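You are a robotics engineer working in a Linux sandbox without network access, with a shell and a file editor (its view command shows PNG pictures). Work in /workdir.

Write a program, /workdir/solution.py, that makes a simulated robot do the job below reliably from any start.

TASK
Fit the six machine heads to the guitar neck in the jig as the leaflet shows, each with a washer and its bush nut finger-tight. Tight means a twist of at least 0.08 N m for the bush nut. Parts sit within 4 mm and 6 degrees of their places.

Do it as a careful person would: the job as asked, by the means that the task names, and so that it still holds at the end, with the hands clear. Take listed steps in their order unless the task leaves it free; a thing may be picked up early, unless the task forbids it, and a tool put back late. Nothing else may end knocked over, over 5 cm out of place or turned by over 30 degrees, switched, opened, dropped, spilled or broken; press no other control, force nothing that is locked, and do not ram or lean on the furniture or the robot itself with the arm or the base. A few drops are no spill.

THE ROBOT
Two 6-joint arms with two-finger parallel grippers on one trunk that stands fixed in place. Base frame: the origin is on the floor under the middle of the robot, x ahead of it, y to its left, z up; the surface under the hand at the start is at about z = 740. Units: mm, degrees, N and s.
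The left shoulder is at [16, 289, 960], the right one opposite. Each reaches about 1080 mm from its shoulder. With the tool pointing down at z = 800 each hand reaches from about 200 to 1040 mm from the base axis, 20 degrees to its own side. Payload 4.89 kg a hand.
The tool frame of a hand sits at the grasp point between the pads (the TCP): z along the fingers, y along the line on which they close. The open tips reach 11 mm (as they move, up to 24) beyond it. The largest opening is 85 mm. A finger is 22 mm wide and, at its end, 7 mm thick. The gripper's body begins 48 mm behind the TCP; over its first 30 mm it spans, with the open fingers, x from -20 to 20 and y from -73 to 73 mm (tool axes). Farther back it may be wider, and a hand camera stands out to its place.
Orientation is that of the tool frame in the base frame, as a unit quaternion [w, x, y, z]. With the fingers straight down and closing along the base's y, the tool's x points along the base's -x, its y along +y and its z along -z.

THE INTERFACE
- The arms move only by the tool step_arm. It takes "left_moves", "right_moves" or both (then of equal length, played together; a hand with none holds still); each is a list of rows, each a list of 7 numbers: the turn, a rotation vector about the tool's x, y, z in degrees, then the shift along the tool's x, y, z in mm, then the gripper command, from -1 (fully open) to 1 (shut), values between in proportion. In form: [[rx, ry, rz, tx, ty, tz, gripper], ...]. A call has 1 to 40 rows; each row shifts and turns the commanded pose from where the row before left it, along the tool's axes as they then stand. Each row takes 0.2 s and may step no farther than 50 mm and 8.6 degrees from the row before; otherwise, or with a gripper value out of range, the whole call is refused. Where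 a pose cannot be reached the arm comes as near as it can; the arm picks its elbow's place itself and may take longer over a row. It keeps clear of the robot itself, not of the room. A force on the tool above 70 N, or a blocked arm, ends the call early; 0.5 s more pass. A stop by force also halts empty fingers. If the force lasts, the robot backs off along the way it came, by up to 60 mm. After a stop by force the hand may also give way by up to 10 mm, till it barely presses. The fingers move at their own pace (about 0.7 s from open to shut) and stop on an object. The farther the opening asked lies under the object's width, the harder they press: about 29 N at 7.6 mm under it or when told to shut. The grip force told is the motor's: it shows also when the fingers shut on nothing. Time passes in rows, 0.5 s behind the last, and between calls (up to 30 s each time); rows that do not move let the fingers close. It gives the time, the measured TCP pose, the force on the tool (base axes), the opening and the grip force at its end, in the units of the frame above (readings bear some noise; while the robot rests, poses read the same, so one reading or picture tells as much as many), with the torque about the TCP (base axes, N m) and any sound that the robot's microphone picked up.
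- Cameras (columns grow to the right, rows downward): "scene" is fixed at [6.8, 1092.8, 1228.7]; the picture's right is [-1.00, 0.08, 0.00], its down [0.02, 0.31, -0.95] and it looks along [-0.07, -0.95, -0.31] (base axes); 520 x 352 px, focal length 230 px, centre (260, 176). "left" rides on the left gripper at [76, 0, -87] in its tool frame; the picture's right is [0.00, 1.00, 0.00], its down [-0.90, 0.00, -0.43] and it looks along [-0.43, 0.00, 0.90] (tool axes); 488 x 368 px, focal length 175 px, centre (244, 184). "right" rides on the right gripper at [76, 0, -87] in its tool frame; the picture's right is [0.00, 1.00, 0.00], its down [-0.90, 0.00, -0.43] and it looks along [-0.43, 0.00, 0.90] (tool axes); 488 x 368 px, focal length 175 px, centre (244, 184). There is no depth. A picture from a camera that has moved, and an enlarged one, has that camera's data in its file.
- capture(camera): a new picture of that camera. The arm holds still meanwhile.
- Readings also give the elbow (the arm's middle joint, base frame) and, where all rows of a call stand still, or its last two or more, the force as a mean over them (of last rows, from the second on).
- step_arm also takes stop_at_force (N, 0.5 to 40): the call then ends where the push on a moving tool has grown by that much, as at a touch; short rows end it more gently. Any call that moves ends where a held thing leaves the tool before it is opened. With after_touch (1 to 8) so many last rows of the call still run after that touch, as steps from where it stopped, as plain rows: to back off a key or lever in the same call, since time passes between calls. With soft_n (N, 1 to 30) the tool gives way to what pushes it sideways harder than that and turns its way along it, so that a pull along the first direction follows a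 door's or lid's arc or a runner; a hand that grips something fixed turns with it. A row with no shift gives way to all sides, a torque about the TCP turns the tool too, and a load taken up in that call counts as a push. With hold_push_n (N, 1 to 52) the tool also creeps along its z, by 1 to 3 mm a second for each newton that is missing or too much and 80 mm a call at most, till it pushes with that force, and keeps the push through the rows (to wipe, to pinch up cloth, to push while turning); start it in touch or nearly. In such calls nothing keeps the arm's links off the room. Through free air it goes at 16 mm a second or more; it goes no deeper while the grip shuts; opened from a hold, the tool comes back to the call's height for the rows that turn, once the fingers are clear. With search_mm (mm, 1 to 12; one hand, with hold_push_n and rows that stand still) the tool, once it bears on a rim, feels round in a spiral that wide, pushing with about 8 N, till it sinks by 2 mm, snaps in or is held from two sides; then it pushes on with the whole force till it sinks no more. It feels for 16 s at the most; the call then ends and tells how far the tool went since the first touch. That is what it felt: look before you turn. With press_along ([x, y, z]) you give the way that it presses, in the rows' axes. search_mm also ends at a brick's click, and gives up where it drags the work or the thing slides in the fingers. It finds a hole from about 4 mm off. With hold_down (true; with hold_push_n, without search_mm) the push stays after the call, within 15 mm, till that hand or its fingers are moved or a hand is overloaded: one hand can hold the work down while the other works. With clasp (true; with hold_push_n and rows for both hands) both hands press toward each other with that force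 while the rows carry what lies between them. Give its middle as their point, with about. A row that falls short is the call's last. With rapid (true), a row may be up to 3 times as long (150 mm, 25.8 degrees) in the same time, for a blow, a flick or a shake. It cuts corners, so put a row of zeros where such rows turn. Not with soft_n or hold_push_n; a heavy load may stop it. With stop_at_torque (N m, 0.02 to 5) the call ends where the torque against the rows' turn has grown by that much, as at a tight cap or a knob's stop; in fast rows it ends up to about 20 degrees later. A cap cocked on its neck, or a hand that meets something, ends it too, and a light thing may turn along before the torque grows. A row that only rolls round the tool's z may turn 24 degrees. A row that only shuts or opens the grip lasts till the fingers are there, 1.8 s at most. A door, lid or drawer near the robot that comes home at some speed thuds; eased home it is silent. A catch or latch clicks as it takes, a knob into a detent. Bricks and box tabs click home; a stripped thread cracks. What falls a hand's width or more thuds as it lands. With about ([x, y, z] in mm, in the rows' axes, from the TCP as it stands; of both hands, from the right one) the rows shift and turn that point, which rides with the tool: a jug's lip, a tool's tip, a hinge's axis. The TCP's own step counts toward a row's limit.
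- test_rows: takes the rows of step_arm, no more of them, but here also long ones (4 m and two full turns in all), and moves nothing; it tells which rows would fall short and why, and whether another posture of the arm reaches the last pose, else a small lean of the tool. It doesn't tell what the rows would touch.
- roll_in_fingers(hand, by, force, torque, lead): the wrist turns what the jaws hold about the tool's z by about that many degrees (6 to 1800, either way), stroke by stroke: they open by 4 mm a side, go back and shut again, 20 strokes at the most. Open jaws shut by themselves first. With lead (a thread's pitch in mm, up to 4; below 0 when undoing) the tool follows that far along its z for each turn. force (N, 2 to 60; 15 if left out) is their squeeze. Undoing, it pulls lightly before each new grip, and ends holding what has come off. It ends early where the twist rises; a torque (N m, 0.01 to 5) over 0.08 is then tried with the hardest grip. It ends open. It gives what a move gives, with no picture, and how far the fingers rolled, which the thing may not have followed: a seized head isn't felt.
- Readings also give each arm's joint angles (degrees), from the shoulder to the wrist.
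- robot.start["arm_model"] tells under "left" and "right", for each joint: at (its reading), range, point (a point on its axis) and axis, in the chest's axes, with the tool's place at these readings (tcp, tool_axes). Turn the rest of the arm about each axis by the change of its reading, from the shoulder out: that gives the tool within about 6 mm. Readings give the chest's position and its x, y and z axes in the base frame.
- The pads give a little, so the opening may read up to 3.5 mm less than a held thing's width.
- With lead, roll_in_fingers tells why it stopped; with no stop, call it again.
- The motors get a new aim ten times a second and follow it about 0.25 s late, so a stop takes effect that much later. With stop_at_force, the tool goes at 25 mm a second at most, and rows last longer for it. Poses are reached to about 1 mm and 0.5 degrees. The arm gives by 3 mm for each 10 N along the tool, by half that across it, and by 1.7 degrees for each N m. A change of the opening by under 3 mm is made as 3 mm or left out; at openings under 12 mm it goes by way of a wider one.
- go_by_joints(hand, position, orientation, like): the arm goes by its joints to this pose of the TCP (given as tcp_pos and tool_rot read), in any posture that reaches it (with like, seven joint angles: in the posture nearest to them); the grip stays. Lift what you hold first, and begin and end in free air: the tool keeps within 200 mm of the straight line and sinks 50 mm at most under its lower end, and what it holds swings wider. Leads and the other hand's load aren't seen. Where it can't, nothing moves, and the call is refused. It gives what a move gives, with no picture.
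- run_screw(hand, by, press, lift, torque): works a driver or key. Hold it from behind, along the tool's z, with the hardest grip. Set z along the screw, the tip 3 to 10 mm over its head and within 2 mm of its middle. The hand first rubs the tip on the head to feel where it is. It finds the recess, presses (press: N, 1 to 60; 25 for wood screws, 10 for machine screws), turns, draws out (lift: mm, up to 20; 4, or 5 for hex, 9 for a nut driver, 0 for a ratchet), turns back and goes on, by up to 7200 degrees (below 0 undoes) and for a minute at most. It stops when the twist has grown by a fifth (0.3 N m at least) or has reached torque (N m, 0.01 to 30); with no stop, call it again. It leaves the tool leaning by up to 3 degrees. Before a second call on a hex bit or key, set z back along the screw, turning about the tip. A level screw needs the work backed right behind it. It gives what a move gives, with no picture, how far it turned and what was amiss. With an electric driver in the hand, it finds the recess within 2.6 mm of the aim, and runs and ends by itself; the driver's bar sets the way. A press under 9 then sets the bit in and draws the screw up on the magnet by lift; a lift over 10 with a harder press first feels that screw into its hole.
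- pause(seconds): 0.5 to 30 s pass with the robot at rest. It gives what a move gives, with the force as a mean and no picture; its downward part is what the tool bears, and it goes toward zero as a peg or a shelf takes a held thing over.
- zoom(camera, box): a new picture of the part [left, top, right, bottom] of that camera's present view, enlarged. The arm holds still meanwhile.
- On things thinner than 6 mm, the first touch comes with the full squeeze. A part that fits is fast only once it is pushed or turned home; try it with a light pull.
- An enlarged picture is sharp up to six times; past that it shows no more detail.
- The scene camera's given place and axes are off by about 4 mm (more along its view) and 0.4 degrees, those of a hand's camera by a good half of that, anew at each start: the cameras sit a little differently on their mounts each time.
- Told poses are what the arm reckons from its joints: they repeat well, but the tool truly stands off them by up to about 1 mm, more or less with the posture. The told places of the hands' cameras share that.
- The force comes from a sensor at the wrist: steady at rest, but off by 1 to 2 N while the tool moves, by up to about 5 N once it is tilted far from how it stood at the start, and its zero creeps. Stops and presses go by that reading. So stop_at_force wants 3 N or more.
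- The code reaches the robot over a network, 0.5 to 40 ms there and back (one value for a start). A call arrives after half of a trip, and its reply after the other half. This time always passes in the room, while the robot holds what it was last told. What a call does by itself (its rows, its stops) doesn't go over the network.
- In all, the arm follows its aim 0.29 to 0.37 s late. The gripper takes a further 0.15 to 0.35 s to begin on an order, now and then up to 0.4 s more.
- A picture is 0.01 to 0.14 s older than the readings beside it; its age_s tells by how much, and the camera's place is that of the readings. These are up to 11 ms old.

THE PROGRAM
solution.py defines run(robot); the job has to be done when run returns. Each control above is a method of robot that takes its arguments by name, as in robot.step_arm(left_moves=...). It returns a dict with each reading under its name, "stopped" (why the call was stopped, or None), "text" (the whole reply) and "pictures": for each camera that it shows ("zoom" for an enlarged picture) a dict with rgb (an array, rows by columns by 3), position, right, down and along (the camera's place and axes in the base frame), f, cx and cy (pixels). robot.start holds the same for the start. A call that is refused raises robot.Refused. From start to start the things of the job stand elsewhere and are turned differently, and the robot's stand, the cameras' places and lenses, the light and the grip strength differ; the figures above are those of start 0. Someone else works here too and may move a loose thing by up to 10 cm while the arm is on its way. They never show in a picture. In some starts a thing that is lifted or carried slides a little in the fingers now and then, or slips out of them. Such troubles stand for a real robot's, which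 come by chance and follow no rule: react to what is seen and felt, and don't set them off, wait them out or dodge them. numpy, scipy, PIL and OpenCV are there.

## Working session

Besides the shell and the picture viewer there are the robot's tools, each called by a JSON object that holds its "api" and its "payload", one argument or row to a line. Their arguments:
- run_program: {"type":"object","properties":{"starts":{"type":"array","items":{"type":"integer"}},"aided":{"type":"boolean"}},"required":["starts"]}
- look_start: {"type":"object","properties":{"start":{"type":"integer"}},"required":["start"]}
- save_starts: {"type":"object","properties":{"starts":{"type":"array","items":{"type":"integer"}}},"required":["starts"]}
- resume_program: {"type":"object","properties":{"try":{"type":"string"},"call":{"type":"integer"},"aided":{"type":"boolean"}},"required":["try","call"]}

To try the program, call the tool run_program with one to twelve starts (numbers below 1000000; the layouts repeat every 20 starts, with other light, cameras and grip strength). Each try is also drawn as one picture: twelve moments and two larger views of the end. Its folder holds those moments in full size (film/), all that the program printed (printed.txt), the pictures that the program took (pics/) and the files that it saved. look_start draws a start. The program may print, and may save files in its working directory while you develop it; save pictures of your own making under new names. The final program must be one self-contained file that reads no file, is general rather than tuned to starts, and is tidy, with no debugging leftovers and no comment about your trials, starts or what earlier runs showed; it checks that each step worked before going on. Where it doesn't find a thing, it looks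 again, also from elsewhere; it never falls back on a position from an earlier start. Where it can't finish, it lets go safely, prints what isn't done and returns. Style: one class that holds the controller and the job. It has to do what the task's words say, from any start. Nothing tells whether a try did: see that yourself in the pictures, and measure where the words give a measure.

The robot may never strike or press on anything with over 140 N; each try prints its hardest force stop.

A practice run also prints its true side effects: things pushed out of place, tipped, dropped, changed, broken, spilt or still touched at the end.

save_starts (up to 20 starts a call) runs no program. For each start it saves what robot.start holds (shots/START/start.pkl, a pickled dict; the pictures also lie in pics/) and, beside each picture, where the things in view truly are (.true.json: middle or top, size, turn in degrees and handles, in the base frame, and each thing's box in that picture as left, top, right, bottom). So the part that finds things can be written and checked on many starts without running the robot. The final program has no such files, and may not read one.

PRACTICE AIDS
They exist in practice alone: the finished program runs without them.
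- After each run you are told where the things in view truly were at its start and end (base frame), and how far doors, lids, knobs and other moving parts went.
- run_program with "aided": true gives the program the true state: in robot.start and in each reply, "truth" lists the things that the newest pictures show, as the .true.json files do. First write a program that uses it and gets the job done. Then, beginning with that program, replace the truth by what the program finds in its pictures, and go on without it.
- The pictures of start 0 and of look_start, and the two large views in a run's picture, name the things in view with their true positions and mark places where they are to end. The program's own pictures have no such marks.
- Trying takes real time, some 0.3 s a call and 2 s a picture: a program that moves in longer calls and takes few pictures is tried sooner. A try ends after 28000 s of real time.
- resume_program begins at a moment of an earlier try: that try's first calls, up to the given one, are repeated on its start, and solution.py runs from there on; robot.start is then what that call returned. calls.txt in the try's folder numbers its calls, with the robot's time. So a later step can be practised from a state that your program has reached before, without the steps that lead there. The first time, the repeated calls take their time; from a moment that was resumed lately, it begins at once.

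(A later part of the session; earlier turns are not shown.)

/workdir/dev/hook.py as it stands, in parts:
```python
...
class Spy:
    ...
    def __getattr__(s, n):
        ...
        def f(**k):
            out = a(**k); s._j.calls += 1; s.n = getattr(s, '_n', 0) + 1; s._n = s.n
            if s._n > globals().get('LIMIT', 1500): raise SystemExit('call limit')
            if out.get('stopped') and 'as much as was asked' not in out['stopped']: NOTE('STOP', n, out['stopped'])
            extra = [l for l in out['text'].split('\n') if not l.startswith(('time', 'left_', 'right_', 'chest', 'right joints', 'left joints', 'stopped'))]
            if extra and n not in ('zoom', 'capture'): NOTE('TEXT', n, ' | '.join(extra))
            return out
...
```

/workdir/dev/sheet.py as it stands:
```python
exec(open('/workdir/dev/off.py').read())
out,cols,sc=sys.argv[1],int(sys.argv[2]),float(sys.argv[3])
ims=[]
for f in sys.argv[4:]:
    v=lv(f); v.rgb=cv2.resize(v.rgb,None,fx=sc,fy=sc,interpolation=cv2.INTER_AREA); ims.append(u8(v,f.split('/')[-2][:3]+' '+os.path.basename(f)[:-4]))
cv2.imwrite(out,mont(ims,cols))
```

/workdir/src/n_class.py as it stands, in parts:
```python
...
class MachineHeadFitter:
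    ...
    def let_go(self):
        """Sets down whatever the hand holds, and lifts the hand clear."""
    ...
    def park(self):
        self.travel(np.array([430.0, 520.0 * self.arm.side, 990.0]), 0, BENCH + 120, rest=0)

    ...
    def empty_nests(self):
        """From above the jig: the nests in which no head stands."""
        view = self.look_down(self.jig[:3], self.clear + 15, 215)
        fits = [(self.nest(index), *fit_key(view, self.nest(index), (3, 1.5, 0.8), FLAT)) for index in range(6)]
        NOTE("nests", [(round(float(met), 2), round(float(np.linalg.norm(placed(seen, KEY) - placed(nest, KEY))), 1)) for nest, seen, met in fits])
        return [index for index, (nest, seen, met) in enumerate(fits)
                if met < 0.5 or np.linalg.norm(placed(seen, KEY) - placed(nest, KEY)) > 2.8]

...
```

```bash
cd /workdir && ls runs/067_start56/v13* && python dev/sheet.py tmp/a.png 1 2 runs/067_start56/v134*.pkl
```

```text
runs/067_start56/v134_empty_nests.pkl
runs/067_start56/v136_survey_posts.pkl
runs/067_start56/v138_survey_rack.pkl
```

View /workdir/tmp/a.png

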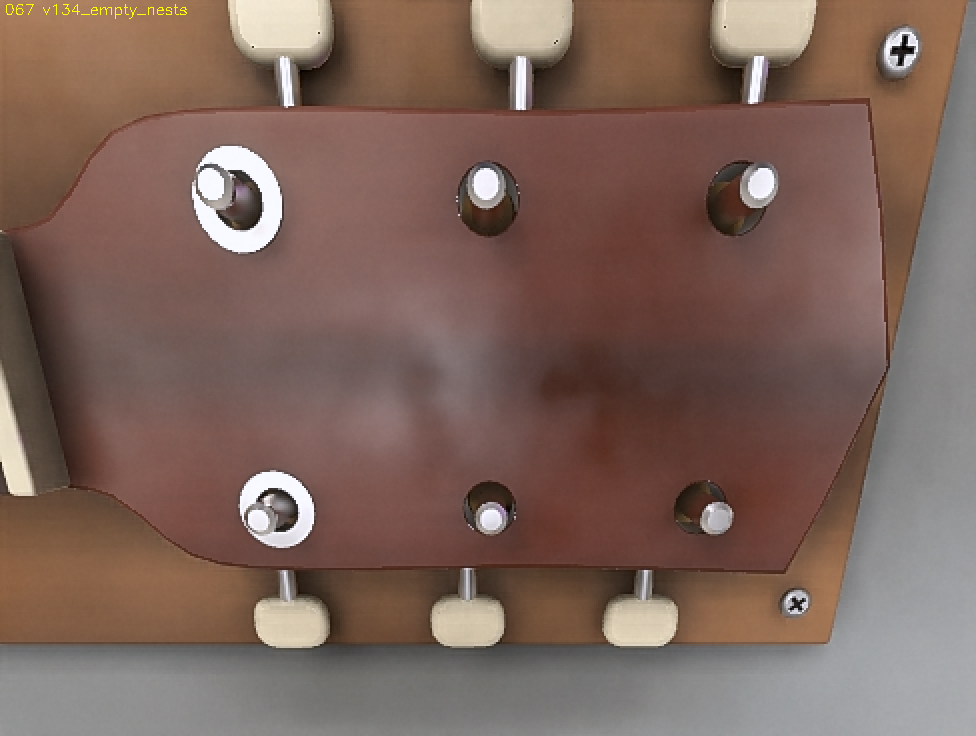

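```bash
cd /workdir && sed -i 's/view = self.look_down(self.jig\[:3\], self.clear + 15, 215)/view = self.look_down(self.jig[:3], self.clear + 15, 260, ahead=30)/' src/n_class.py && sed -i "s/'stopped'))\]/'stopped', 'stops so far'))]/" dev/hook.py && grep -n "260, ahead" src/n_class.py && ./mk.sh dev/full.py && rm -rf tmp/src_068 && cp -r src tmp/src_068; df -h /workdir | tail -1
```

```text
404:        view = self.look_down(self.jig[:3], self.clear + 15, 260, ahead=30)
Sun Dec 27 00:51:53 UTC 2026
/dev/vda        252G  4.2G   77G   6% /
```

{"api": "run_program", "payload": {
  "starts": [44,45]
}}

```text
start 44: the program ran to its end; ended at 1234 s after 528 calls; force stops 0; side effects: none; picture: runs/068_start44/film.png
truly, at the start (base frame, mm): guitar neck middle [685.0, -140.0, 779.0], turned -87.0 degrees; machine head middle [405.0, -80.0, 759.0], turned -147.0 degrees; washer middle [405.0, 221.0, 757.0], turned -94.0 degrees; machine head middle [460.0, -231.0, 759.0], turned 0.0 degrees; washer middle [401.0, 179.0, 757.0], turned -94.0 degrees; machine head middle [411.0, -158.0, 759.0], turned 93.0 degrees; washer middle [398.0, 137.0, 757.0], turned -94.0 degrees; machine head middle [387.0, -303.0, 759.0], turned -19.0 degrees; washer middle [395.0, 95.0, 757.0], turned -94.0 degrees; machine head middle [423.0, -381.0, 759.0], turned -111.0 degrees; washer middle [392.0, 54.0, 757.0], turned -94.0 degrees; machine head middle [407.0, -212.0, 759.0], turned 92.0 degrees; washer middle [389.0, 12.0, 757.0], turned -94.0 degrees; bush nut middle [439.0, 218.0, 753.0], turned -94.0 degrees; bush nut middle [435.0, 177.0, 753.0], turned -94.0 degrees; bush nut middle [432.0, 135.0, 753.0], turned -94.0 degrees
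truly, at the end (base frame, mm): guitar neck middle [547.0, -80.0, 777.0], turned -90.0 degrees; machine head middle [507.0, 158.0, 771.0], turned 90.0 degrees; machine head middle [508.0, 201.0, 771.0], turned 88.0 degrees; washer middle [522.0, 114.0, 778.0], turned -96.0 degrees; machine head middle [508.0, 115.0, 771.0], turned 90.0 degrees; bush nut middle [521.0, 114.0, 778.0], turned -128.0 degrees; bush nut middle [521.0, 156.0, 778.0], turned -140.0 degrees; bush nut middle [521.0, 200.0, 778.0], turned -127.0 degrees; bush nut middle [573.0, 113.0, 778.0], turned -130.0 degrees; white parts box right lid wing middle [450.0, 509.0, 741.0], turned to 0.0 degrees (shut 90.0, open 0.0); white parts box right back ear middle [440.0, 615.0, 741.0], turned to 0.0 degrees (shut 90.0, open 0.0); white parts box lid middle [552.0, 512.0, 741.0], turned to 0.0 degrees (shut 90.0, open 0.0); white parts box back wall middle [552.0, 614.0, 741.0], turned to -0.0 degrees (shut 90.0, open 0.0); white parts box lid flap middle [552.0, 415.0, 741.0], turned to 0.0 degrees (shut 90.0, open 0.0); white parts box right side middle [440.0, 722.0, 741.0], turned to -0.0 degrees (shut 90.0, open 0.0); white parts box left lid wing middle [654.0, 509.0, 741.0], turned to 0.0 degrees (shut 90.0, open 0.0)
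truly, parts that move: white parts box right lid wing turns from 90 (shut) to 0 (open) degrees: 0 at the start, 0 to 0 on the way, 0 at the end; white parts box right back ear turns from 90 (shut) to 0 (open) degrees: 0 at the start, 0 to 0 on the way, 0 at the end; white parts box lid turns from 90 (shut) to 0 (open) degrees: 0 at the start, 0 to 0 on the way, 0 at the end; white parts box back wall turns from 90 (shut) to 0 (open) degrees: -0 at the start, -0 to -0 on the way, -0 at the end; white parts box lid flap turns from 90 (shut) to 0 (open) degrees: 0 at the start, 0 to 0 on the way, 0 at the end; white parts box right side turns from 90 (shut) to 0 (open) degrees: -0 at the start, -0 to -0 on the way, -0 at the end; white parts box left lid wing turns from 90 (shut) to 0 (open) degrees: 0 at the start, 0 to 0 on the way, 0 at the end
All six machine heads are fitted and their bush nuts are tight.

start 45: the program ran to its end; ended at 1133 s after 481 calls; force stops 0; side effects: none; picture: runs/068_start45/film.png
truly, at the start (base frame, mm): guitar neck middle [674.0, -115.0, 779.0], turned -92.0 degrees; machine head middle [444.0, -149.0, 759.0], turned -13.0 degrees; washer middle [397.0, 204.0, 757.0], turned -92.0 degrees; machine head middle [373.0, -283.0, 759.0], turned 174.0 degrees; washer middle [396.0, 162.0, 757.0], turned -92.0 degrees; machine head middle [382.0, -221.0, 759.0], turned -108.0 degrees; washer middle [395.0, 120.0, 757.0], turned -92.0 degrees; machine head middle [435.0, -83.0, 759.0], turned 4.0 degrees; washer middle [393.0, 78.0, 757.0], turned -92.0 degrees; machine head middle [433.0, -308.0, 759.0], turned 99.0 degrees; washer middle [392.0, 36.0, 757.0], turned -92.0 degrees; machine head middle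 [427.0, -384.0, 759.0], turned -78.0 degrees; washer middle [391.0, -6.0, 757.0], turned -92.0 degrees; bush nut middle [431.0, 203.0, 753.0], turned -92.0 degrees; bush nut middle [430.0, 161.0, 753.0], turned -92.0 degrees; bush nut middle [429.0, 119.0, 753.0], turned -92.0 degrees
truly, at the end (base frame, mm): guitar neck middle [547.0, -130.0, 777.0], turned -90.0 degrees; machine head middle [586.0, 105.0, 771.0], turned -89.0 degrees; machine head middle [507.0, 108.0, 771.0], turned 89.0 degrees; machine head middle [508.0, 65.0, 771.0], turned 89.0 degrees; machine head middle [507.0, 151.0, 771.0], turned 88.0 degrees; washer middle [521.0, 63.0, 778.0], turned -94.0 degrees; bush nut middle [521.0, 64.0, 778.0], turned -148.0 degrees; bush nut middle [521.0, 106.0, 778.0], turned -133.0 degrees; bush nut middle [521.0, 149.0, 778.0], turned -132.0 degrees; bush nut middle [573.0, 64.0, 778.0], turned -137.0 degrees; white parts box right back ear middle [440.0, 565.0, 741.0], turned to 0.0 degrees (shut 90.0, open 0.0); white parts box right lid wing middle [450.0, 459.0, 741.0], turned to 0.0 degrees (shut 90.0, open 0.0); white parts box back wall middle [552.0, 564.0, 741.0], turned to -0.0 degrees (shut 90.0, open 0.0); white parts box lid middle [552.0, 462.0, 741.0], turned to 0.0 degrees (shut 90.0, open 0.0); white parts box right side middle [440.0, 672.0, 741.0], turned to -0.0 degrees (shut 90.0, open 0.0); white parts box middle [552.0, 672.0, 741.0], turned -180.0 degrees
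truly, parts that move: white parts box right back ear turns from 90 (shut) to 0 (open) degrees: 0 at the start, 0 to 0 on the way, 0 at the end; white parts box right lid wing turns from 90 (shut) to 0 (open) degrees: 0 at the start, 0 to 0 on the way, 0 at the end; white parts box back wall turns from 90 (shut) to 0 (open) degrees: -0 at the start, -0 to -0 on the way, -0 at the end; white parts box lid turns from 90 (shut) to 0 (open) degrees: 0 at the start, 0 to 0 on the way, 0 at the end; white parts box right side turns from 90 (shut) to 0 (open) degrees: -0 at the start, -0 to -0 on the way, -0 at the end; white parts box lid flap turns from 90 (shut) to 0 (open) degrees: 0 at the start, 0 to 0 on the way, 0 at the end; white parts box left lid wing turns from 90 (shut) to 0 (open) degrees: 0 at the start, 0 to 0 on the way, 0 at the end
All six machine heads are fitted and their bush nuts are tight.
```

```bash
cd /workdir; for s in 44 45; do echo == $s; grep -E "nests|MISHAP|STRAY|STOP|stuck|searched|posts| nut " runs/068_start$s/log.txt | cut -c1-200; done; python mkfinal.py tmp/final.py; wc tmp/final.py
```

```text
== 44
[195.4 #105] nests [(0.93, 0.8), (1.0, 0.4), (0.95, 0.3), (0.86, 0.0), (0.84, 0.3), (0.86, 0.2)]
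[234.1 #128] posts [ 0.55 -0.35  0.4  -0.15  0.25  0.    0.45 -0.25  0.55  0.05  0.55 -0.05] [0.94 0.97 0.95 0.96 0.95 0.89]
[379.8 #234] rack [-133.14  -40.71   -4.     -4.31   -0.      0.  ] 0.76 bush nut 6
[399.8 #246] nut 0 34.8 0.82
[468.5 #269] STOP roll_in_fingers the twist at the wrist rose to the torque asked for
[486.0 #270] nut 0 30.67 0.62
[538.4 #299] nut 1 34.95 0.82
[610.2 #321] STOP roll_in_fingers the twist at the wrist rose to the torque asked for
[645.5 #322] nut 1 30.52 0.57
[681.2 #347] nut 2 34.8 0.81
[739.8 #366] STOP roll_in_fingers the twist at the wrist rose to the torque asked for
[765.3 #367] nut 2 30.52 0.56
[798.4 #391] nut 3 35.03 0.83
[915.7 #417] nut 3 30.98 0.6
[921.4 #421] STOP step_arm stopped in row 9 (left hand): the torque grew by the amount asked; the commanded pose is now the measured one
[924.8 #421] stuck 126.0 -70.78 [-0.01  0.04 -0.05]
[926.0 #423] nut 3 30.6 0.6
[931.4 #428] STOP roll_in_fingers the twist at the wrist rose to the torque asked for
[944.8 #429] nut 3 30.53 0.61
[974.3 #450] STOP step_arm stopped in row 1 (left hand): it sank and bears again, or is held from two sides; the commanded pose is now the measured one
[992.5 #450] searched [-0.83 -0.52 -3.48]
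[994.3 #452] nut 4 34.8 0.63
[1063.6 #475] STOP roll_in_fingers the twist at the wrist rose to the torque asked for
[1091.6 #476] nut 4 30.75 0.62
[1139.0 #504] nut 5 34.8 0.84
[1203.9 #525] STOP roll_in_fingers the twist at the wrist rose to the torque asked for
[1229.2 #526] nut 5 30.6 0.56
== 45
[211.4 #108] nests [(0.95, 0.5), (0.97, 0.4), (0.98, 0.4), (0.86, 0.4), (0.83, 0.2), (0.86, 0.4)]
[251.9 #133] posts [-0.35 -0.1  -0.35  0.   -0.35  0.05  0.15  0.15  0.45  0.15  0.4   0.35] [0.76 0.96 0.95 0.95 0.95 0.89]
[398.6 #243] rack [-136.25   -7.91   -4.     -1.85   -0.     -0.  ] 0.76 bush nut 6
[414.6 #254] STOP step_arm stopped in row 1 (left hand): it sank and bears again, or is held from two sides; the commanded pose is now the measured one
[419.3 #254] searched [-0.25  0.04 -3.2 ]
[420.5 #256] nut 0 34.8 0.82
[484.7 #279] STOP roll_in_fingers the twist at the wrist rose to the torque asked for
[502.0 #280] nut 0 30.52 0.59
[545.9 #308] nut 1 34.95 0.82
[614.5 #326] STOP roll_in_fingers the twist at the wrist rose to the torque asked for
[631.1 #327] nut 1 30.6 0.58
[654.9 #341] nut 2 34.88 0.8
[718.0 #361] STOP roll_in_fingers the twist at the wrist rose to the torque asked for
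[734.0 #362] nut 2 30.45 0.58
[755.5 #374] nut 3 34.8 0.83
[825.2 #397] STOP roll_in_fingers the twist at the wrist rose to the torque asked for
[842.7 #398] nut 3 30.52 0.58
[875.1 #420] nut 4 34.95 0.84
[937.9 #437] STOP roll_in_fingers the twist at the wrist rose to the torque asked for
[954.3 #438] nut 4 30.38 0.6
[986.0 #459] STOP step_arm stopped in row 1 (left hand): it sank and bears again, or is held from two sides; the commanded pose is now the measured one
[1001.4 #459] searched [ 0.22 -0.21 -3.78]
[1002.6 #461] nut 5 35.03 0.84
[1065.9 #478] STOP roll_in_fingers the twist at the wrist rose to the torque asked for
[1127.7 #479] nut 5 30.45 0.53
unused: ['__init__']
free in search {'view', 'outline', 'field'}
free in pattern {'kind'}
free in room {'along', 'across'}
1724 lines; longest 129
 1724 10933 86615 tmp/final.py
```

View /workdir/runs/068_start44/film.png

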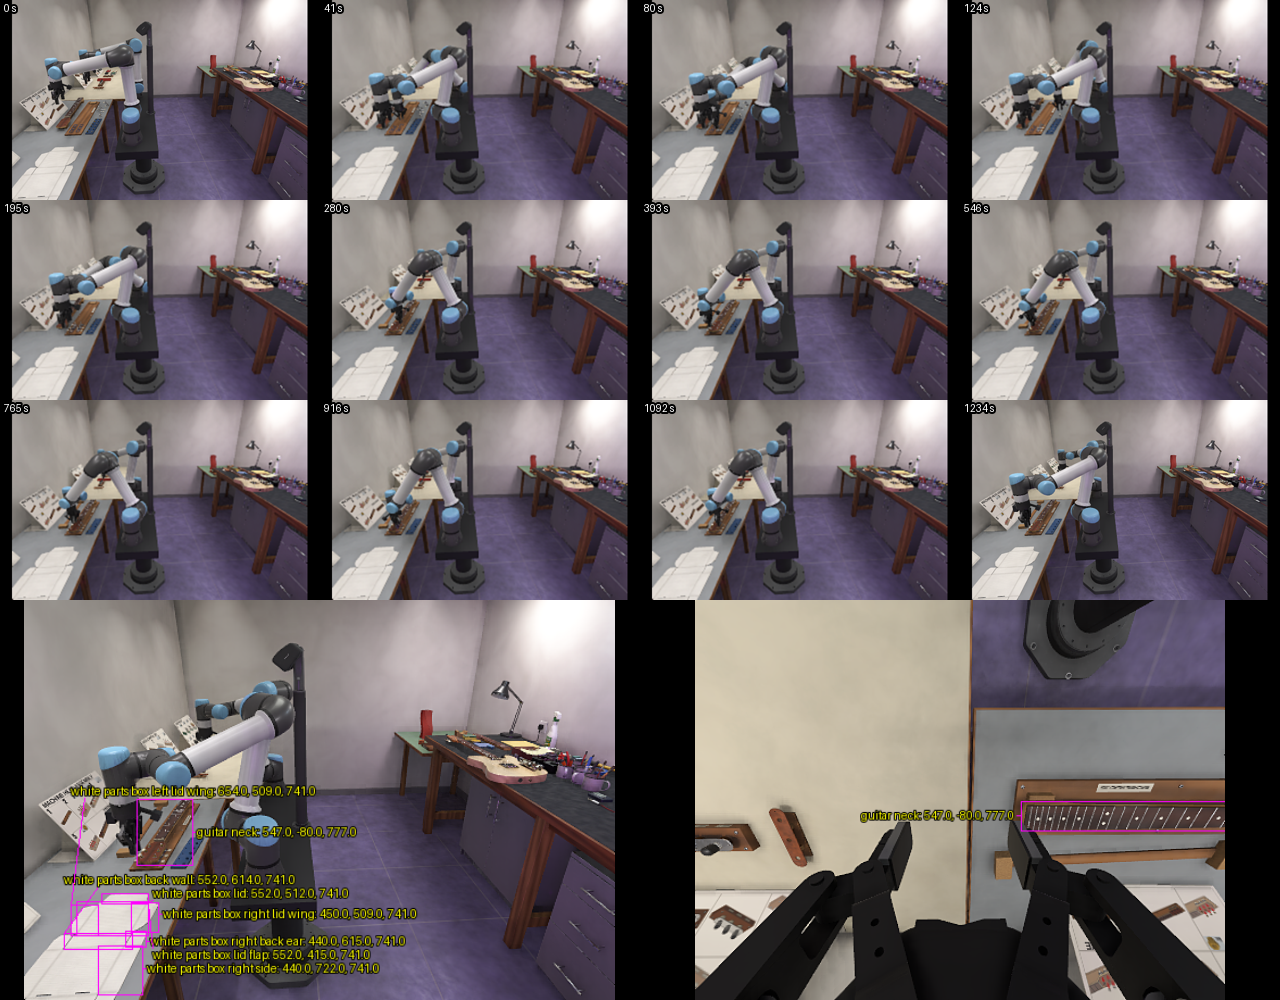

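```bash
cd /workdir && for d in runs/068_start44 runs/068_start45 runs/065_start40 runs/065_start41 runs/065_start42 runs/065_start43 runs/065_start56; do echo $d $(ls -l --time-style=+%T $d/v*.pkl | awk '{print $6}' | sort | sed -n '1p;$p'); done; sed -n 75,365p tmp/final.py; tail -25 tmp/final.py; cat mkfinal.py
```

```text
runs/068_start44 00:52:25 01:32:38
runs/068_start45 00:52:24 01:28:46
runs/065_start40 00:00:35 23:55:19
runs/065_start41 00:00:03 23:59:57
runs/065_start42 00:03:01 23:58:30
runs/065_start43 00:00:02 23:59:48
runs/065_start56 23:29:26 23:48:11
def rays(view, pixels):
    q = (pixels - view.centre) / view.f
    return np.column_stack([q, np.ones(len(q))]) @ view.axes.T


def sample(view, image, points):
    """The image's values where it shows these points; NaN beyond its border."""
    uv = project(view, points).astype(np.float32)
    if uv.ndim == 2:
        return sample(view, image, np.asarray(points)[None])[0]
    return cv2.remap(image, uv[..., 0], uv[..., 1], cv2.INTER_LINEAR, borderValue=[np.nan] * 4)


def plan(view, image, middle, half, step):
    """The image as a map of the level plane through middle, and each cell's point."""
    xs, ys = (middle[i] + np.arange(-half[i], half[i], step) for i in (0, 1))
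    cells = np.stack([*np.meshgrid(xs, ys, indexing="ij"), np.full((len(xs), len(ys)), middle[2])], -1)
    return sample(view, image, cells), cells


def best_matches(image, cells, pattern, half, yaws, count=1, apart=20.0):
    """Where a map looks most like pattern(x, y), which is NaN where it doesn't matter."""
    step = cells[1, 0, 0] - cells[0, 0, 0]
    known = np.isfinite(image)
    if not known.any():
        return []
    image = np.where(known, image, np.median(image[known])).astype(np.float32)
    top, top_yaw = np.full(image.shape, -1.0), np.zeros(image.shape)
    n = np.ceil(np.array(half) / step).astype(int)
    gx, gy = np.mgrid[-n[0]:n[0] + 1, -n[1]:n[1] + 1] * step
    floor = (0.15 * image.std()) ** 2
    for yaw in yaws:
        c, s = np.cos(np.radians(yaw)), np.sin(np.radians(yaw))
        shape = pattern(c * gx + s * gy, c * gy - s * gx)
        used = np.isfinite(shape)
        shape = np.where(used, (shape - np.nanmean(shape)) / np.nanstd(shape), 0.0)
        mean, square, cross = (cv2.filter2D(a, -1, (k / used.sum()).astype(np.float32))
                               for a, k in ((image, used), (image ** 2, used), (image, shape)))
        score = cross / np.sqrt(np.maximum(square - mean ** 2, 0) + floor + 1e-12)
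        top_yaw[score > top] = yaw
        top = np.maximum(top, score)
    top[~known] = -1
    found = []
    for _ in range(count):
        at = np.unravel_index(top.argmax(), top.shape)
        found.append((top[at], np.r_[cells[at], top_yaw[at], 0.0, 0.0]))
        top[np.linalg.norm(cells - cells[at], axis=-1) < apart] = -1
    return found


# Outlines. A row is [x, y, outward x, outward y, z if that side faces the camera, z if not].

def circle(radius, heights=(0.0, 0.0), count=48, at=(0.0, 0.0), hollow=False):
    a = np.linspace(0, 2 * np.pi, count, endpoint=False)
    out = np.column_stack([np.cos(a), np.sin(a)])
    return np.column_stack([radius * out + at[:2], -out if hollow else out, np.tile(heights, (count, 1))])


def rectangle(half, heights, at=(0.0, 0.0), hollow=False, count=8):
    rows = []
    for nx, ny in ((1, 0), (-1, 0), (0, 1), (0, -1)):
        for t in np.linspace(-0.8, 0.8, count):
            sign = -1 if hollow else 1
            rows.append([at[0] + half[0] * (nx or t), at[1] + half[1] * (ny or t), sign * nx, sign * ny, *heights])
    return np.array(rows)


def rounded(half, radius, at, count=64):
    a = (np.arange(count) + 0.5) * 2 * np.pi / count
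    points = np.column_stack([np.cos(a), np.sin(a)]) * half
    core = np.clip(points, radius - np.array(half), np.array(half) - radius)
    out = (points - core) / np.linalg.norm(points - core, axis=1, keepdims=True)
    return np.column_stack([core + radius * out + at[:2], out, np.full((count, 2), at[2])])


def trace(view, image, outline, pose, reach):
    """Finds, across each outline point, where the image falls most steeply outward."""
    eye = (view.place - pose[:3]) @ turn(*pose[3:])
    facing = ((eye[:2] - outline[:, :2]) * outline[:, 2:4]).sum(1) > 0
    points = np.column_stack([outline[:, :2], np.where(facing, outline[:, 4], outline[:, 5])])
    normals = np.column_stack([outline[:, 2:4], np.zeros(len(outline))])
    step = np.linalg.norm(eye) / view.f / 2
    n = int(reach / step) + 3
    offsets = np.arange(-n, n + 1) * step
    profile = sample(view, image, placed(pose, points[:, None] + offsets[:, None] * normals[:, None]))
    fall = np.nan_to_num(-ndimage.gaussian_filter1d(profile, 1.6, axis=1, order=1, mode="nearest"))
    peak = fall[:, 1:-1].argmax(1) + 1
    before, most, after = (fall[np.arange(len(fall)), peak + i] for i in (-1, 0, 1))
    good = (most >= before) & (most >= after) & (most > max(1e-9, 0.2 * np.percentile(most, 75)))
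    shift = offsets[peak] + step * 0.5 * (before - after) / np.minimum(before - 2 * most + after, -1e-12)
    pixels = project(view, placed(pose, points + shift[:, None] * normals))
    return points[good], normals[good], pixels[good]


def gaps(view, edges, pose):
    """How far the traced edges lie outside the outline of a part at this pose."""
    points, normals, pixels = edges
    axes = turn(*pose[3:6])
    eye, way = (view.place - pose[:3]) @ axes, rays(view, pixels) @ axes
    hits = eye + way * ((points[:, 2] - eye[2]) / way[:, 2])[:, None]
    return ((hits - points) * normals).sum(1)


def fit(view, image, outline, pose, reaches, pull):
    """The pose that lays the outline on the picture's edges, and the share of it that is met."""
    first, pose = np.array(pose, float), np.array(pose, float)
    for reach in reaches:
        edges = trace(view, image, outline, pose, reach)
        if len(edges[0]) < 8:
            return first, 0.0
        pose = solve(lambda p: gaps(view, edges, p), pose, pull, (reach, reach / 2, reach / 4))
    slack = max(0.3, 0.8 * np.linalg.norm(view.place - pose[:3]) / view.f)
    return pose, np.sum(np.abs(gaps(view, edges, pose)) < slack) / len(outline)


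def blueness(rgb):
    return (rgb[..., 2] - rgb[..., 0]) / (rgb[..., 2] + rgb[..., 0] + 20)


def nests_pattern(x, y):
    x, y = np.abs(np.abs(x) - 26), np.abs(y - 43 * np.clip(np.round(y / 43), -1, 1))
    edge = np.maximum(x - 14.4, y - 16.4)
    return np.where(edge < 8, (edge < 0) & (edge > -4), np.nan)


NESTS = np.vstack([rectangle((14.4, 16.4), (1, 3), at) for at in GRID]
                  + [rectangle((10.4, 12.4), (1, 2), at, hollow=True) for at in GRID])
KEY_OUTLINE = rounded((6.75, 9.0), 5.3, KEY)
KEY_OUTLINE = KEY_OUTLINE[(KEY_OUTLINE[:, 2] < 0) | (np.abs(KEY_OUTLINE[:, 1] - KEY[1]) > 3)]
FIXED = 1e3
FLAT = (0, 0, FIXED, 0, FIXED, FIXED)


def ivory(rgb):
    """How much like a key's colour each cell is, from 0 to 1."""
    red, green, blue = np.moveaxis(rgb, -1, 0)
    cream = (red + green - 2 * blue) / (red + green + 2 * blue + 20)
    return np.clip(10 * cream + green / np.nanmedian(green) - 1, 0, 1) * np.clip(2.4 - 10 * cream, 0, 1)


def key_pattern(x, y):
    edge = (np.abs(x / 6.7) ** 3 + np.abs(y / 9.0) ** 3) ** (1 / 3)
    return np.where(edge < 1.5, edge < 1, np.nan)


def edge_field(flat, blur=1.0):
    """Each cell's edge direction as a complex number of twice its angle; near 1 in size on a clear edge."""
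    flat = np.log(np.maximum(flat, 0) + 20)
    gx, gy = (np.nan_to_num(blur * ndimage.gaussian_filter(flat, (blur, blur, 0), order)) for order in ((1, 0, 0), (0, 1, 0)))
    return ((gx + 1j * gy) ** 2).mean(-1) / ((gx ** 2 + gy ** 2).mean(-1) + 0.02 ** 2)


def body_evidence(view, pose):
    """How plainly the picture shows the sides of a head's shaft and body."""
    step = max(0.5, 0.6 * np.linalg.norm(view.place - pose[:3]) / view.f)
    x, y = np.mgrid[-30:18:step, -20:20:step]
    along = edge_field(sample(view, view.rgb, placed(pose, np.stack([x, y, np.full_like(x, KEY[2])], -1)))).real
    shaft = [-along[(np.abs(x + 17.5) < 4.5) & (np.abs(y - side) < 1.5)].mean() for side in (3.3, 8.7)]
    sides = [-along[(np.abs(x) < 7) & (np.abs(y - side) < 2)].mean() for side in (-12, 12)]
    ends = [along[(np.abs(y + 4) < 5) & (np.abs(x - end) < 2)].mean() for end in (-10, 10)]
    return float(np.mean(shaft + shaft + sides + ends))


def heads_in(view, middle, half, count):
    """Poses of the upright machine heads on the level surface round middle."""
    level = np.r_[middle[:2], middle[2] + KEY[2]]
    step = max(0.7, (view.place[2] - level[2]) / view.f)
    rgb, cells = plan(view, cv2.GaussianBlur(view.rgb, (0, 0), 0.8), level, half, step)
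    found = []
    for score, key in best_matches(ivory(rgb), cells, key_pattern, (14, 14), range(0, 180, 15), count):
        if score < 0.5:
            break
        pose, met = fit_key(view, np.r_[key[:3] - turn(key[3]) @ KEY, key[3:]], (2.5, 1.5, 1.0), FLAT)
        if met < 0.6:
            continue
        ways = [np.r_[placed(pose, KEY) - turn(yaw) @ KEY, yaw, 0, 0]
                for yaw in pose[3] + np.r_[-12:13:4, 168:193:4]]
        evidence = [body_evidence(view, way) for way in ways]
        if score + max(evidence) > 1.12 and max(evidence) > 0.28:
            found.append(ways[np.argmax(evidence)])
    return found


def fit_key(view, pose, reaches, pull):
    """Fits a head by its key, turning about the key's middle."""
    outline = KEY_OUTLINE - [*KEY[:2], 0, 0, KEY[2], KEY[2]]
    key, met = fit(view, view.rgb[..., 1], outline, np.r_[placed(pose, KEY), pose[3:]], reaches, pull)
    return np.r_[placed(key, -KEY), key[3:]], met


def key_likeness(rgb, step):
    """For each cell, how much more of a key's hue there is in a key-sized patch than farther round it."""
    red, green, blue = np.moveaxis(np.log(np.nan_to_num(rgb) + 8), -1, 0)
    limits = [(green - blue - 0.03) / 0.06, (0.3 - green + blue) / 0.08, (0.18 - red + green) / 0.06, (green - 4.5) / 0.3]
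    mask = np.clip(limits, 0, 1).prod(0).astype(np.float32)
    return 2.2 * (cv2.GaussianBlur(mask, (0, 0), 3.5 / step) - cv2.GaussianBlur(mask, (0, 0), 9 / step))


# A head that lies on its side, from the ground under its post's outer half; the post points along -x.
LYING = np.vstack([rectangle((9, 3), (11, 11), (2, 0), count=16)[32:], rectangle((8, 3), (11, 11), count=4)[4:8],
                   rectangle((3, 5), (11, 11), (16, 0))[16:], rectangle((5.4, 10), (21, 21), (24.6, 0))[:16]])


def best_place(view, outline, guess, half, step, yaws=(0.0,)):
    """The level pose near guess at which an outline best follows the picture's edges, and how well."""
    field = edge_field(view.rgb, max(1.0, 0.6 * step * view.f / np.linalg.norm(guess[:3] - view.place)))
    field = np.dstack([field.real, field.imag]).astype(np.float32)

    def search(place, yaw, half, step):
        points = outline[:, [0, 1, 5]] @ turn(yaw).T
        along = np.column_stack([-outline[:, 3], outline[:, 2], np.zeros(len(outline))]) @ turn(yaw).T
        run = project(view, place + points + 0.1 * along) - project(view, place + points)
        angle = 2 * np.arctan2(run[:, 0], run[:, 1])
        wanted = -np.column_stack([np.cos(angle), np.sin(angle)])
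        steps = [np.arange(-int(h / step + 0.01), int(h / step + 0.01) + 1) * step for h in half]
        places = place + np.stack(np.meshgrid(*steps), -1).reshape(-1, 3)
        score = (np.nan_to_num(sample(view, field, places[:, None] + points)) * wanted).sum(-1).mean(-1)
        return np.r_[places[score.argmax()], yaw, 0, 0], score.max()

    rough = [search(guess[:3], yaw, half, step)[0] for yaw in yaws]
    return max((search(pose[:3], pose[3], np.minimum(half, step), step / 4) for pose in rough), key=lambda fit: fit[1])


POST = np.vstack([circle(2.0, count=32), circle(3.0, (-1.0, -1.0), 32)])


def post_top(view, guess, reach):
    """The middle of a post's top near guess, and how round it looks."""
    top, met = best_place(view, POST, guess, (reach, reach, 0), 0.2)
    return top[:3], met


def hexagon(half, heights):
    """Flats face along y."""
    side = rectangle((half, half * np.tan(np.pi / 6)), heights)[:8]
    return np.vstack([np.column_stack([side[:, :2] @ spin, side[:, 2:4] @ spin, side[:, 4:]])
                      for spin in (turn(angle)[:2, :2] for angle in range(30, 360, 60))])


# The small parts, from the middle of their top faces. bite is how far the fingertips go below those.
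WASHER = SimpleNamespace(name="washer", radii=(4.35, 7.5), width=15.0, height=1.2, bite=4.2, squeeze=12.0, yaws=[0],
                         outline=np.vstack([circle(7.5, (-0.6, 0)), circle(4.35, (-0.6, 0), hollow=True)]))
NUT = SimpleNamespace(name="bush nut", radii=(3.1, 5.8), width=11.0, height=9.5, bite=4.2, squeeze=3.0,
                      yaws=range(-30, 30, 3), outline=np.vstack([hexagon(5.5, (0, 0)), circle(3.1, count=24, hollow=True)]))
PEG_HEIGHT = 17.3           # the top of a washer or nut on its peg, above the bench
FACE = 24.8                 # the seated headstock's face, above the jig
SEATED = 30.4               # a tight nut's top, above the jig
THREAD = 4.5                # its way down from the start of the thread
PITCH = 0.75
TWIST = 0.15                # N m, well over the 0.08 that counts as tight


def rings_in(view, kind, middle, half, count):
    """The places, level with middle, that look most like a bright washer or nut, each with its score."""
    def pattern(x, y):
        radius = np.hypot(x, y)
        return np.where(radius < 10.5, (radius > kind.radii[0]) & (radius < kind.radii[1]), np.nan)

    flat, cells = plan(view, np.log(view.rgb[..., 0] + 20), middle, half, 0.6)
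    return [(score, pose[:3]) for score, pose in best_matches(flat, cells, pattern, (11, 11), [0], count, 12)]


# The neck, from the middle of its holes on the headstock's face; +y is toward its tip.
BOARD = 10.8                # the fingerboard, above that face
FRETS = -89.0 - 628.0 * (1 - 0.5 ** (np.arange(23) / 12))
DOTS = [(0.0, (FRETS[n - 1] + FRETS[n]) / 2) for n in (3, 5, 7, 9, 15, 17, 19, 21)]
BALANCE = np.array([0.0, -247.0, BOARD])
HEEL = np.array([0.0, -490.0, BOARD])
FINGERBOARD = np.vstack([circle(3.2, (BOARD, BOARD), 32, at) for at in DOTS]
                        + [rectangle((17.0, 1.1), (BOARD + 0.5, BOARD + 0.5), (0, y))[16:] for y in FRETS[1:]])


def fingerboard_pattern(x, y):
    """The fingerboard round its balance point."""
    y = y + BALANCE[1]
    dots = np.min([np.hypot(x, y - at[1]) for at in DOTS], axis=0) < 3.5
    frets = np.min(np.abs(y[..., None] - FRETS), axis=-1) < 1.5
    return np.where((np.abs(x) < 17) & (np.abs(y - BALANCE[1]) < 140), 2 * dots + frets, np.nan)


def fit_fingerboard(view, pose, stretch, reaches):
    """Fits the neck by the frets and dots between two stations along it."""
    outline = FINGERBOARD[(FINGERBOARD[:, 1] > stretch[0]) & (FINGERBOARD[:, 1] < stretch[1])]
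    middle = np.array([0.0, np.mean(stretch), BOARD])
    local, met = fit(view, view.rgb[..., 1], outline - [0, middle[1], 0, 0, BOARD, BOARD],
                     np.r_[placed(pose, middle), pose[3:]], reaches, (0, 0, 0.02, 0, FIXED, 0.05))
    return np.r_[placed(local, -middle), local[3:]], met


# Washers and nuts that have fallen, and may lie or lean anyhow.

                spot = open_bench(ground, -115, 45)
                self.shift_stray(stray, *grasp, spot)
                if kind is NUT:
                    return self.take_nut(spot)
                self.shift(14 * self.tool()[1][:, 1], pace=3)
        raise Mishap(f"the fallen {kind.name} could not be taken up")

    # The whole job.

    def work(self):
        steps = [("finding the jig", self.set_up), ("the machine heads", self.fit_heads), ("the neck", self.fit_neck),
                 ("the washers", self.fit_washers), ("the bush nuts", self.fit_nuts)]
        try:
            while steps:
                steps[0][1]()
                steps.pop(0)
            print("All six machine heads are fitted and their bush nuts are tight.")
        except (RuntimeError, Mishap, self.robot.Refused) as trouble:
            print(f"Stopped: {trouble}. Not done: {', '.join(name for name, _ in steps)}.")
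            self.let_go()
        self.park()


def run(robot):
    MachineHeadFitter(robot).work()
import glob,re,ast,sys,collections
s=''.join(open(f).read() for f in sorted(glob.glob('/workdir/src/[a-x]_*.py')))
s=re.sub(r'(?m)^ *NOTE(_STATE)?\(.*\n','',s)
s+='\n\ndef run(robot):\n    MachineHeadFitter(robot).work()\n'
t=ast.parse(s); assert 'NOTE' not in s
open(sys.argv[1],'w').write(s)
names=collections.Counter(n.id for n in ast.walk(t) if isinstance(n,ast.Name) and isinstance(n.ctx,ast.Load))
names.update(n.attr for n in ast.walk(t) if isinstance(n,ast.Attribute))
defs=[n.name for n in ast.walk(t) if isinstance(n,(ast.FunctionDef,ast.ClassDef))]+[x.id for n in t.body if isinstance(n,ast.Assign) for x in ast.walk(n) if isinstance(x,ast.Name) and isinstance(x.ctx,ast.Store)]
print('unused:',[d for d in defs if not names[d]])
import builtins
glob_names=set(defs)|{a.asname or a.name for n in t.body if isinstance(n,(ast.Import,ast.ImportFrom)) for a in n.names}|set(dir(builtins))
for f in ast.walk(t):
    if isinstance(f,ast.FunctionDef):
        st={n.id for n in ast.walk(f) if isinstance(n,ast.Name) and isinstance(n.ctx,ast.Store)}|{a.arg for n in ast.walk(f) if isinstance(n,ast.arguments) for a in n.args+n.kwonlyargs+[x for x in (n.vararg,n.kwarg) if x]}|{n.name for n in ast.walk(f) if isinstance(n,ast.ExceptHandler) and n.name}
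        ld={n.id for n in ast.walk(f) if isinstance(n,ast.Name) and isinstance(n.ctx,ast.Load)}
        if st-ld-{'_','self'}: print('unused in',f.name,st-ld-{'_','self'})
        if ld-st-glob_names and f.col_offset<=4: print('free in',f.name,ld-st-glob_names)
print(len(s.splitlines()),'lines; longest',max(map(len,s.splitlines())))
```

```bash
cd /workdir && python - <<'E'
p='src/n_class.py'; s=open(p).read()
old=s[s.index("        except (RuntimeError, Mishap, self.robot.Refused) as trouble:"):]
new='''        except Exception as trouble:
            print(f"Stopped: {trouble}. Not done: {', '.join(name for name, _ in steps)}.")
            with suppress(Mishap, self.robot.Refused):
                self.let_go()
        with suppress(Mishap, self.robot.Refused):
            self.park()
'''
s=s.replace(old,new); open(p,'w').write(s)
E
python mkfinal.py solution.py && tail -22 solution.py && rm -rf tmp/src_069 && cp -r src tmp/src_069 && cp solution.py tmp/final_069.py
```

```text
unused: ['__init__']
free in search {'view', 'outline', 'field'}
free in pattern {'kind'}
free in room {'across', 'along'}
1726 lines; longest 129
        raise Mishap(f"the fallen {kind.name} could not be taken up")

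    # The whole job.

    def work(self):
        steps = [("finding the jig", self.set_up), ("the machine heads", self.fit_heads), ("the neck", self.fit_neck),
                 ("the washers", self.fit_washers), ("the bush nuts", self.fit_nuts)]
        try:
            while steps:
                steps[0][1]()
                steps.pop(0)
            print("All six machine heads are fitted and their bush nuts are tight.")
        except Exception as trouble:
            print(f"Stopped: {trouble}. Not done: {', '.join(name for name, _ in steps)}.")
            with suppress(Mishap, self.robot.Refused):
                self.let_go()
        with suppress(Mishap, self.robot.Refused):
            self.park()


def run(robot):
    MachineHeadFitter(robot).work()
```

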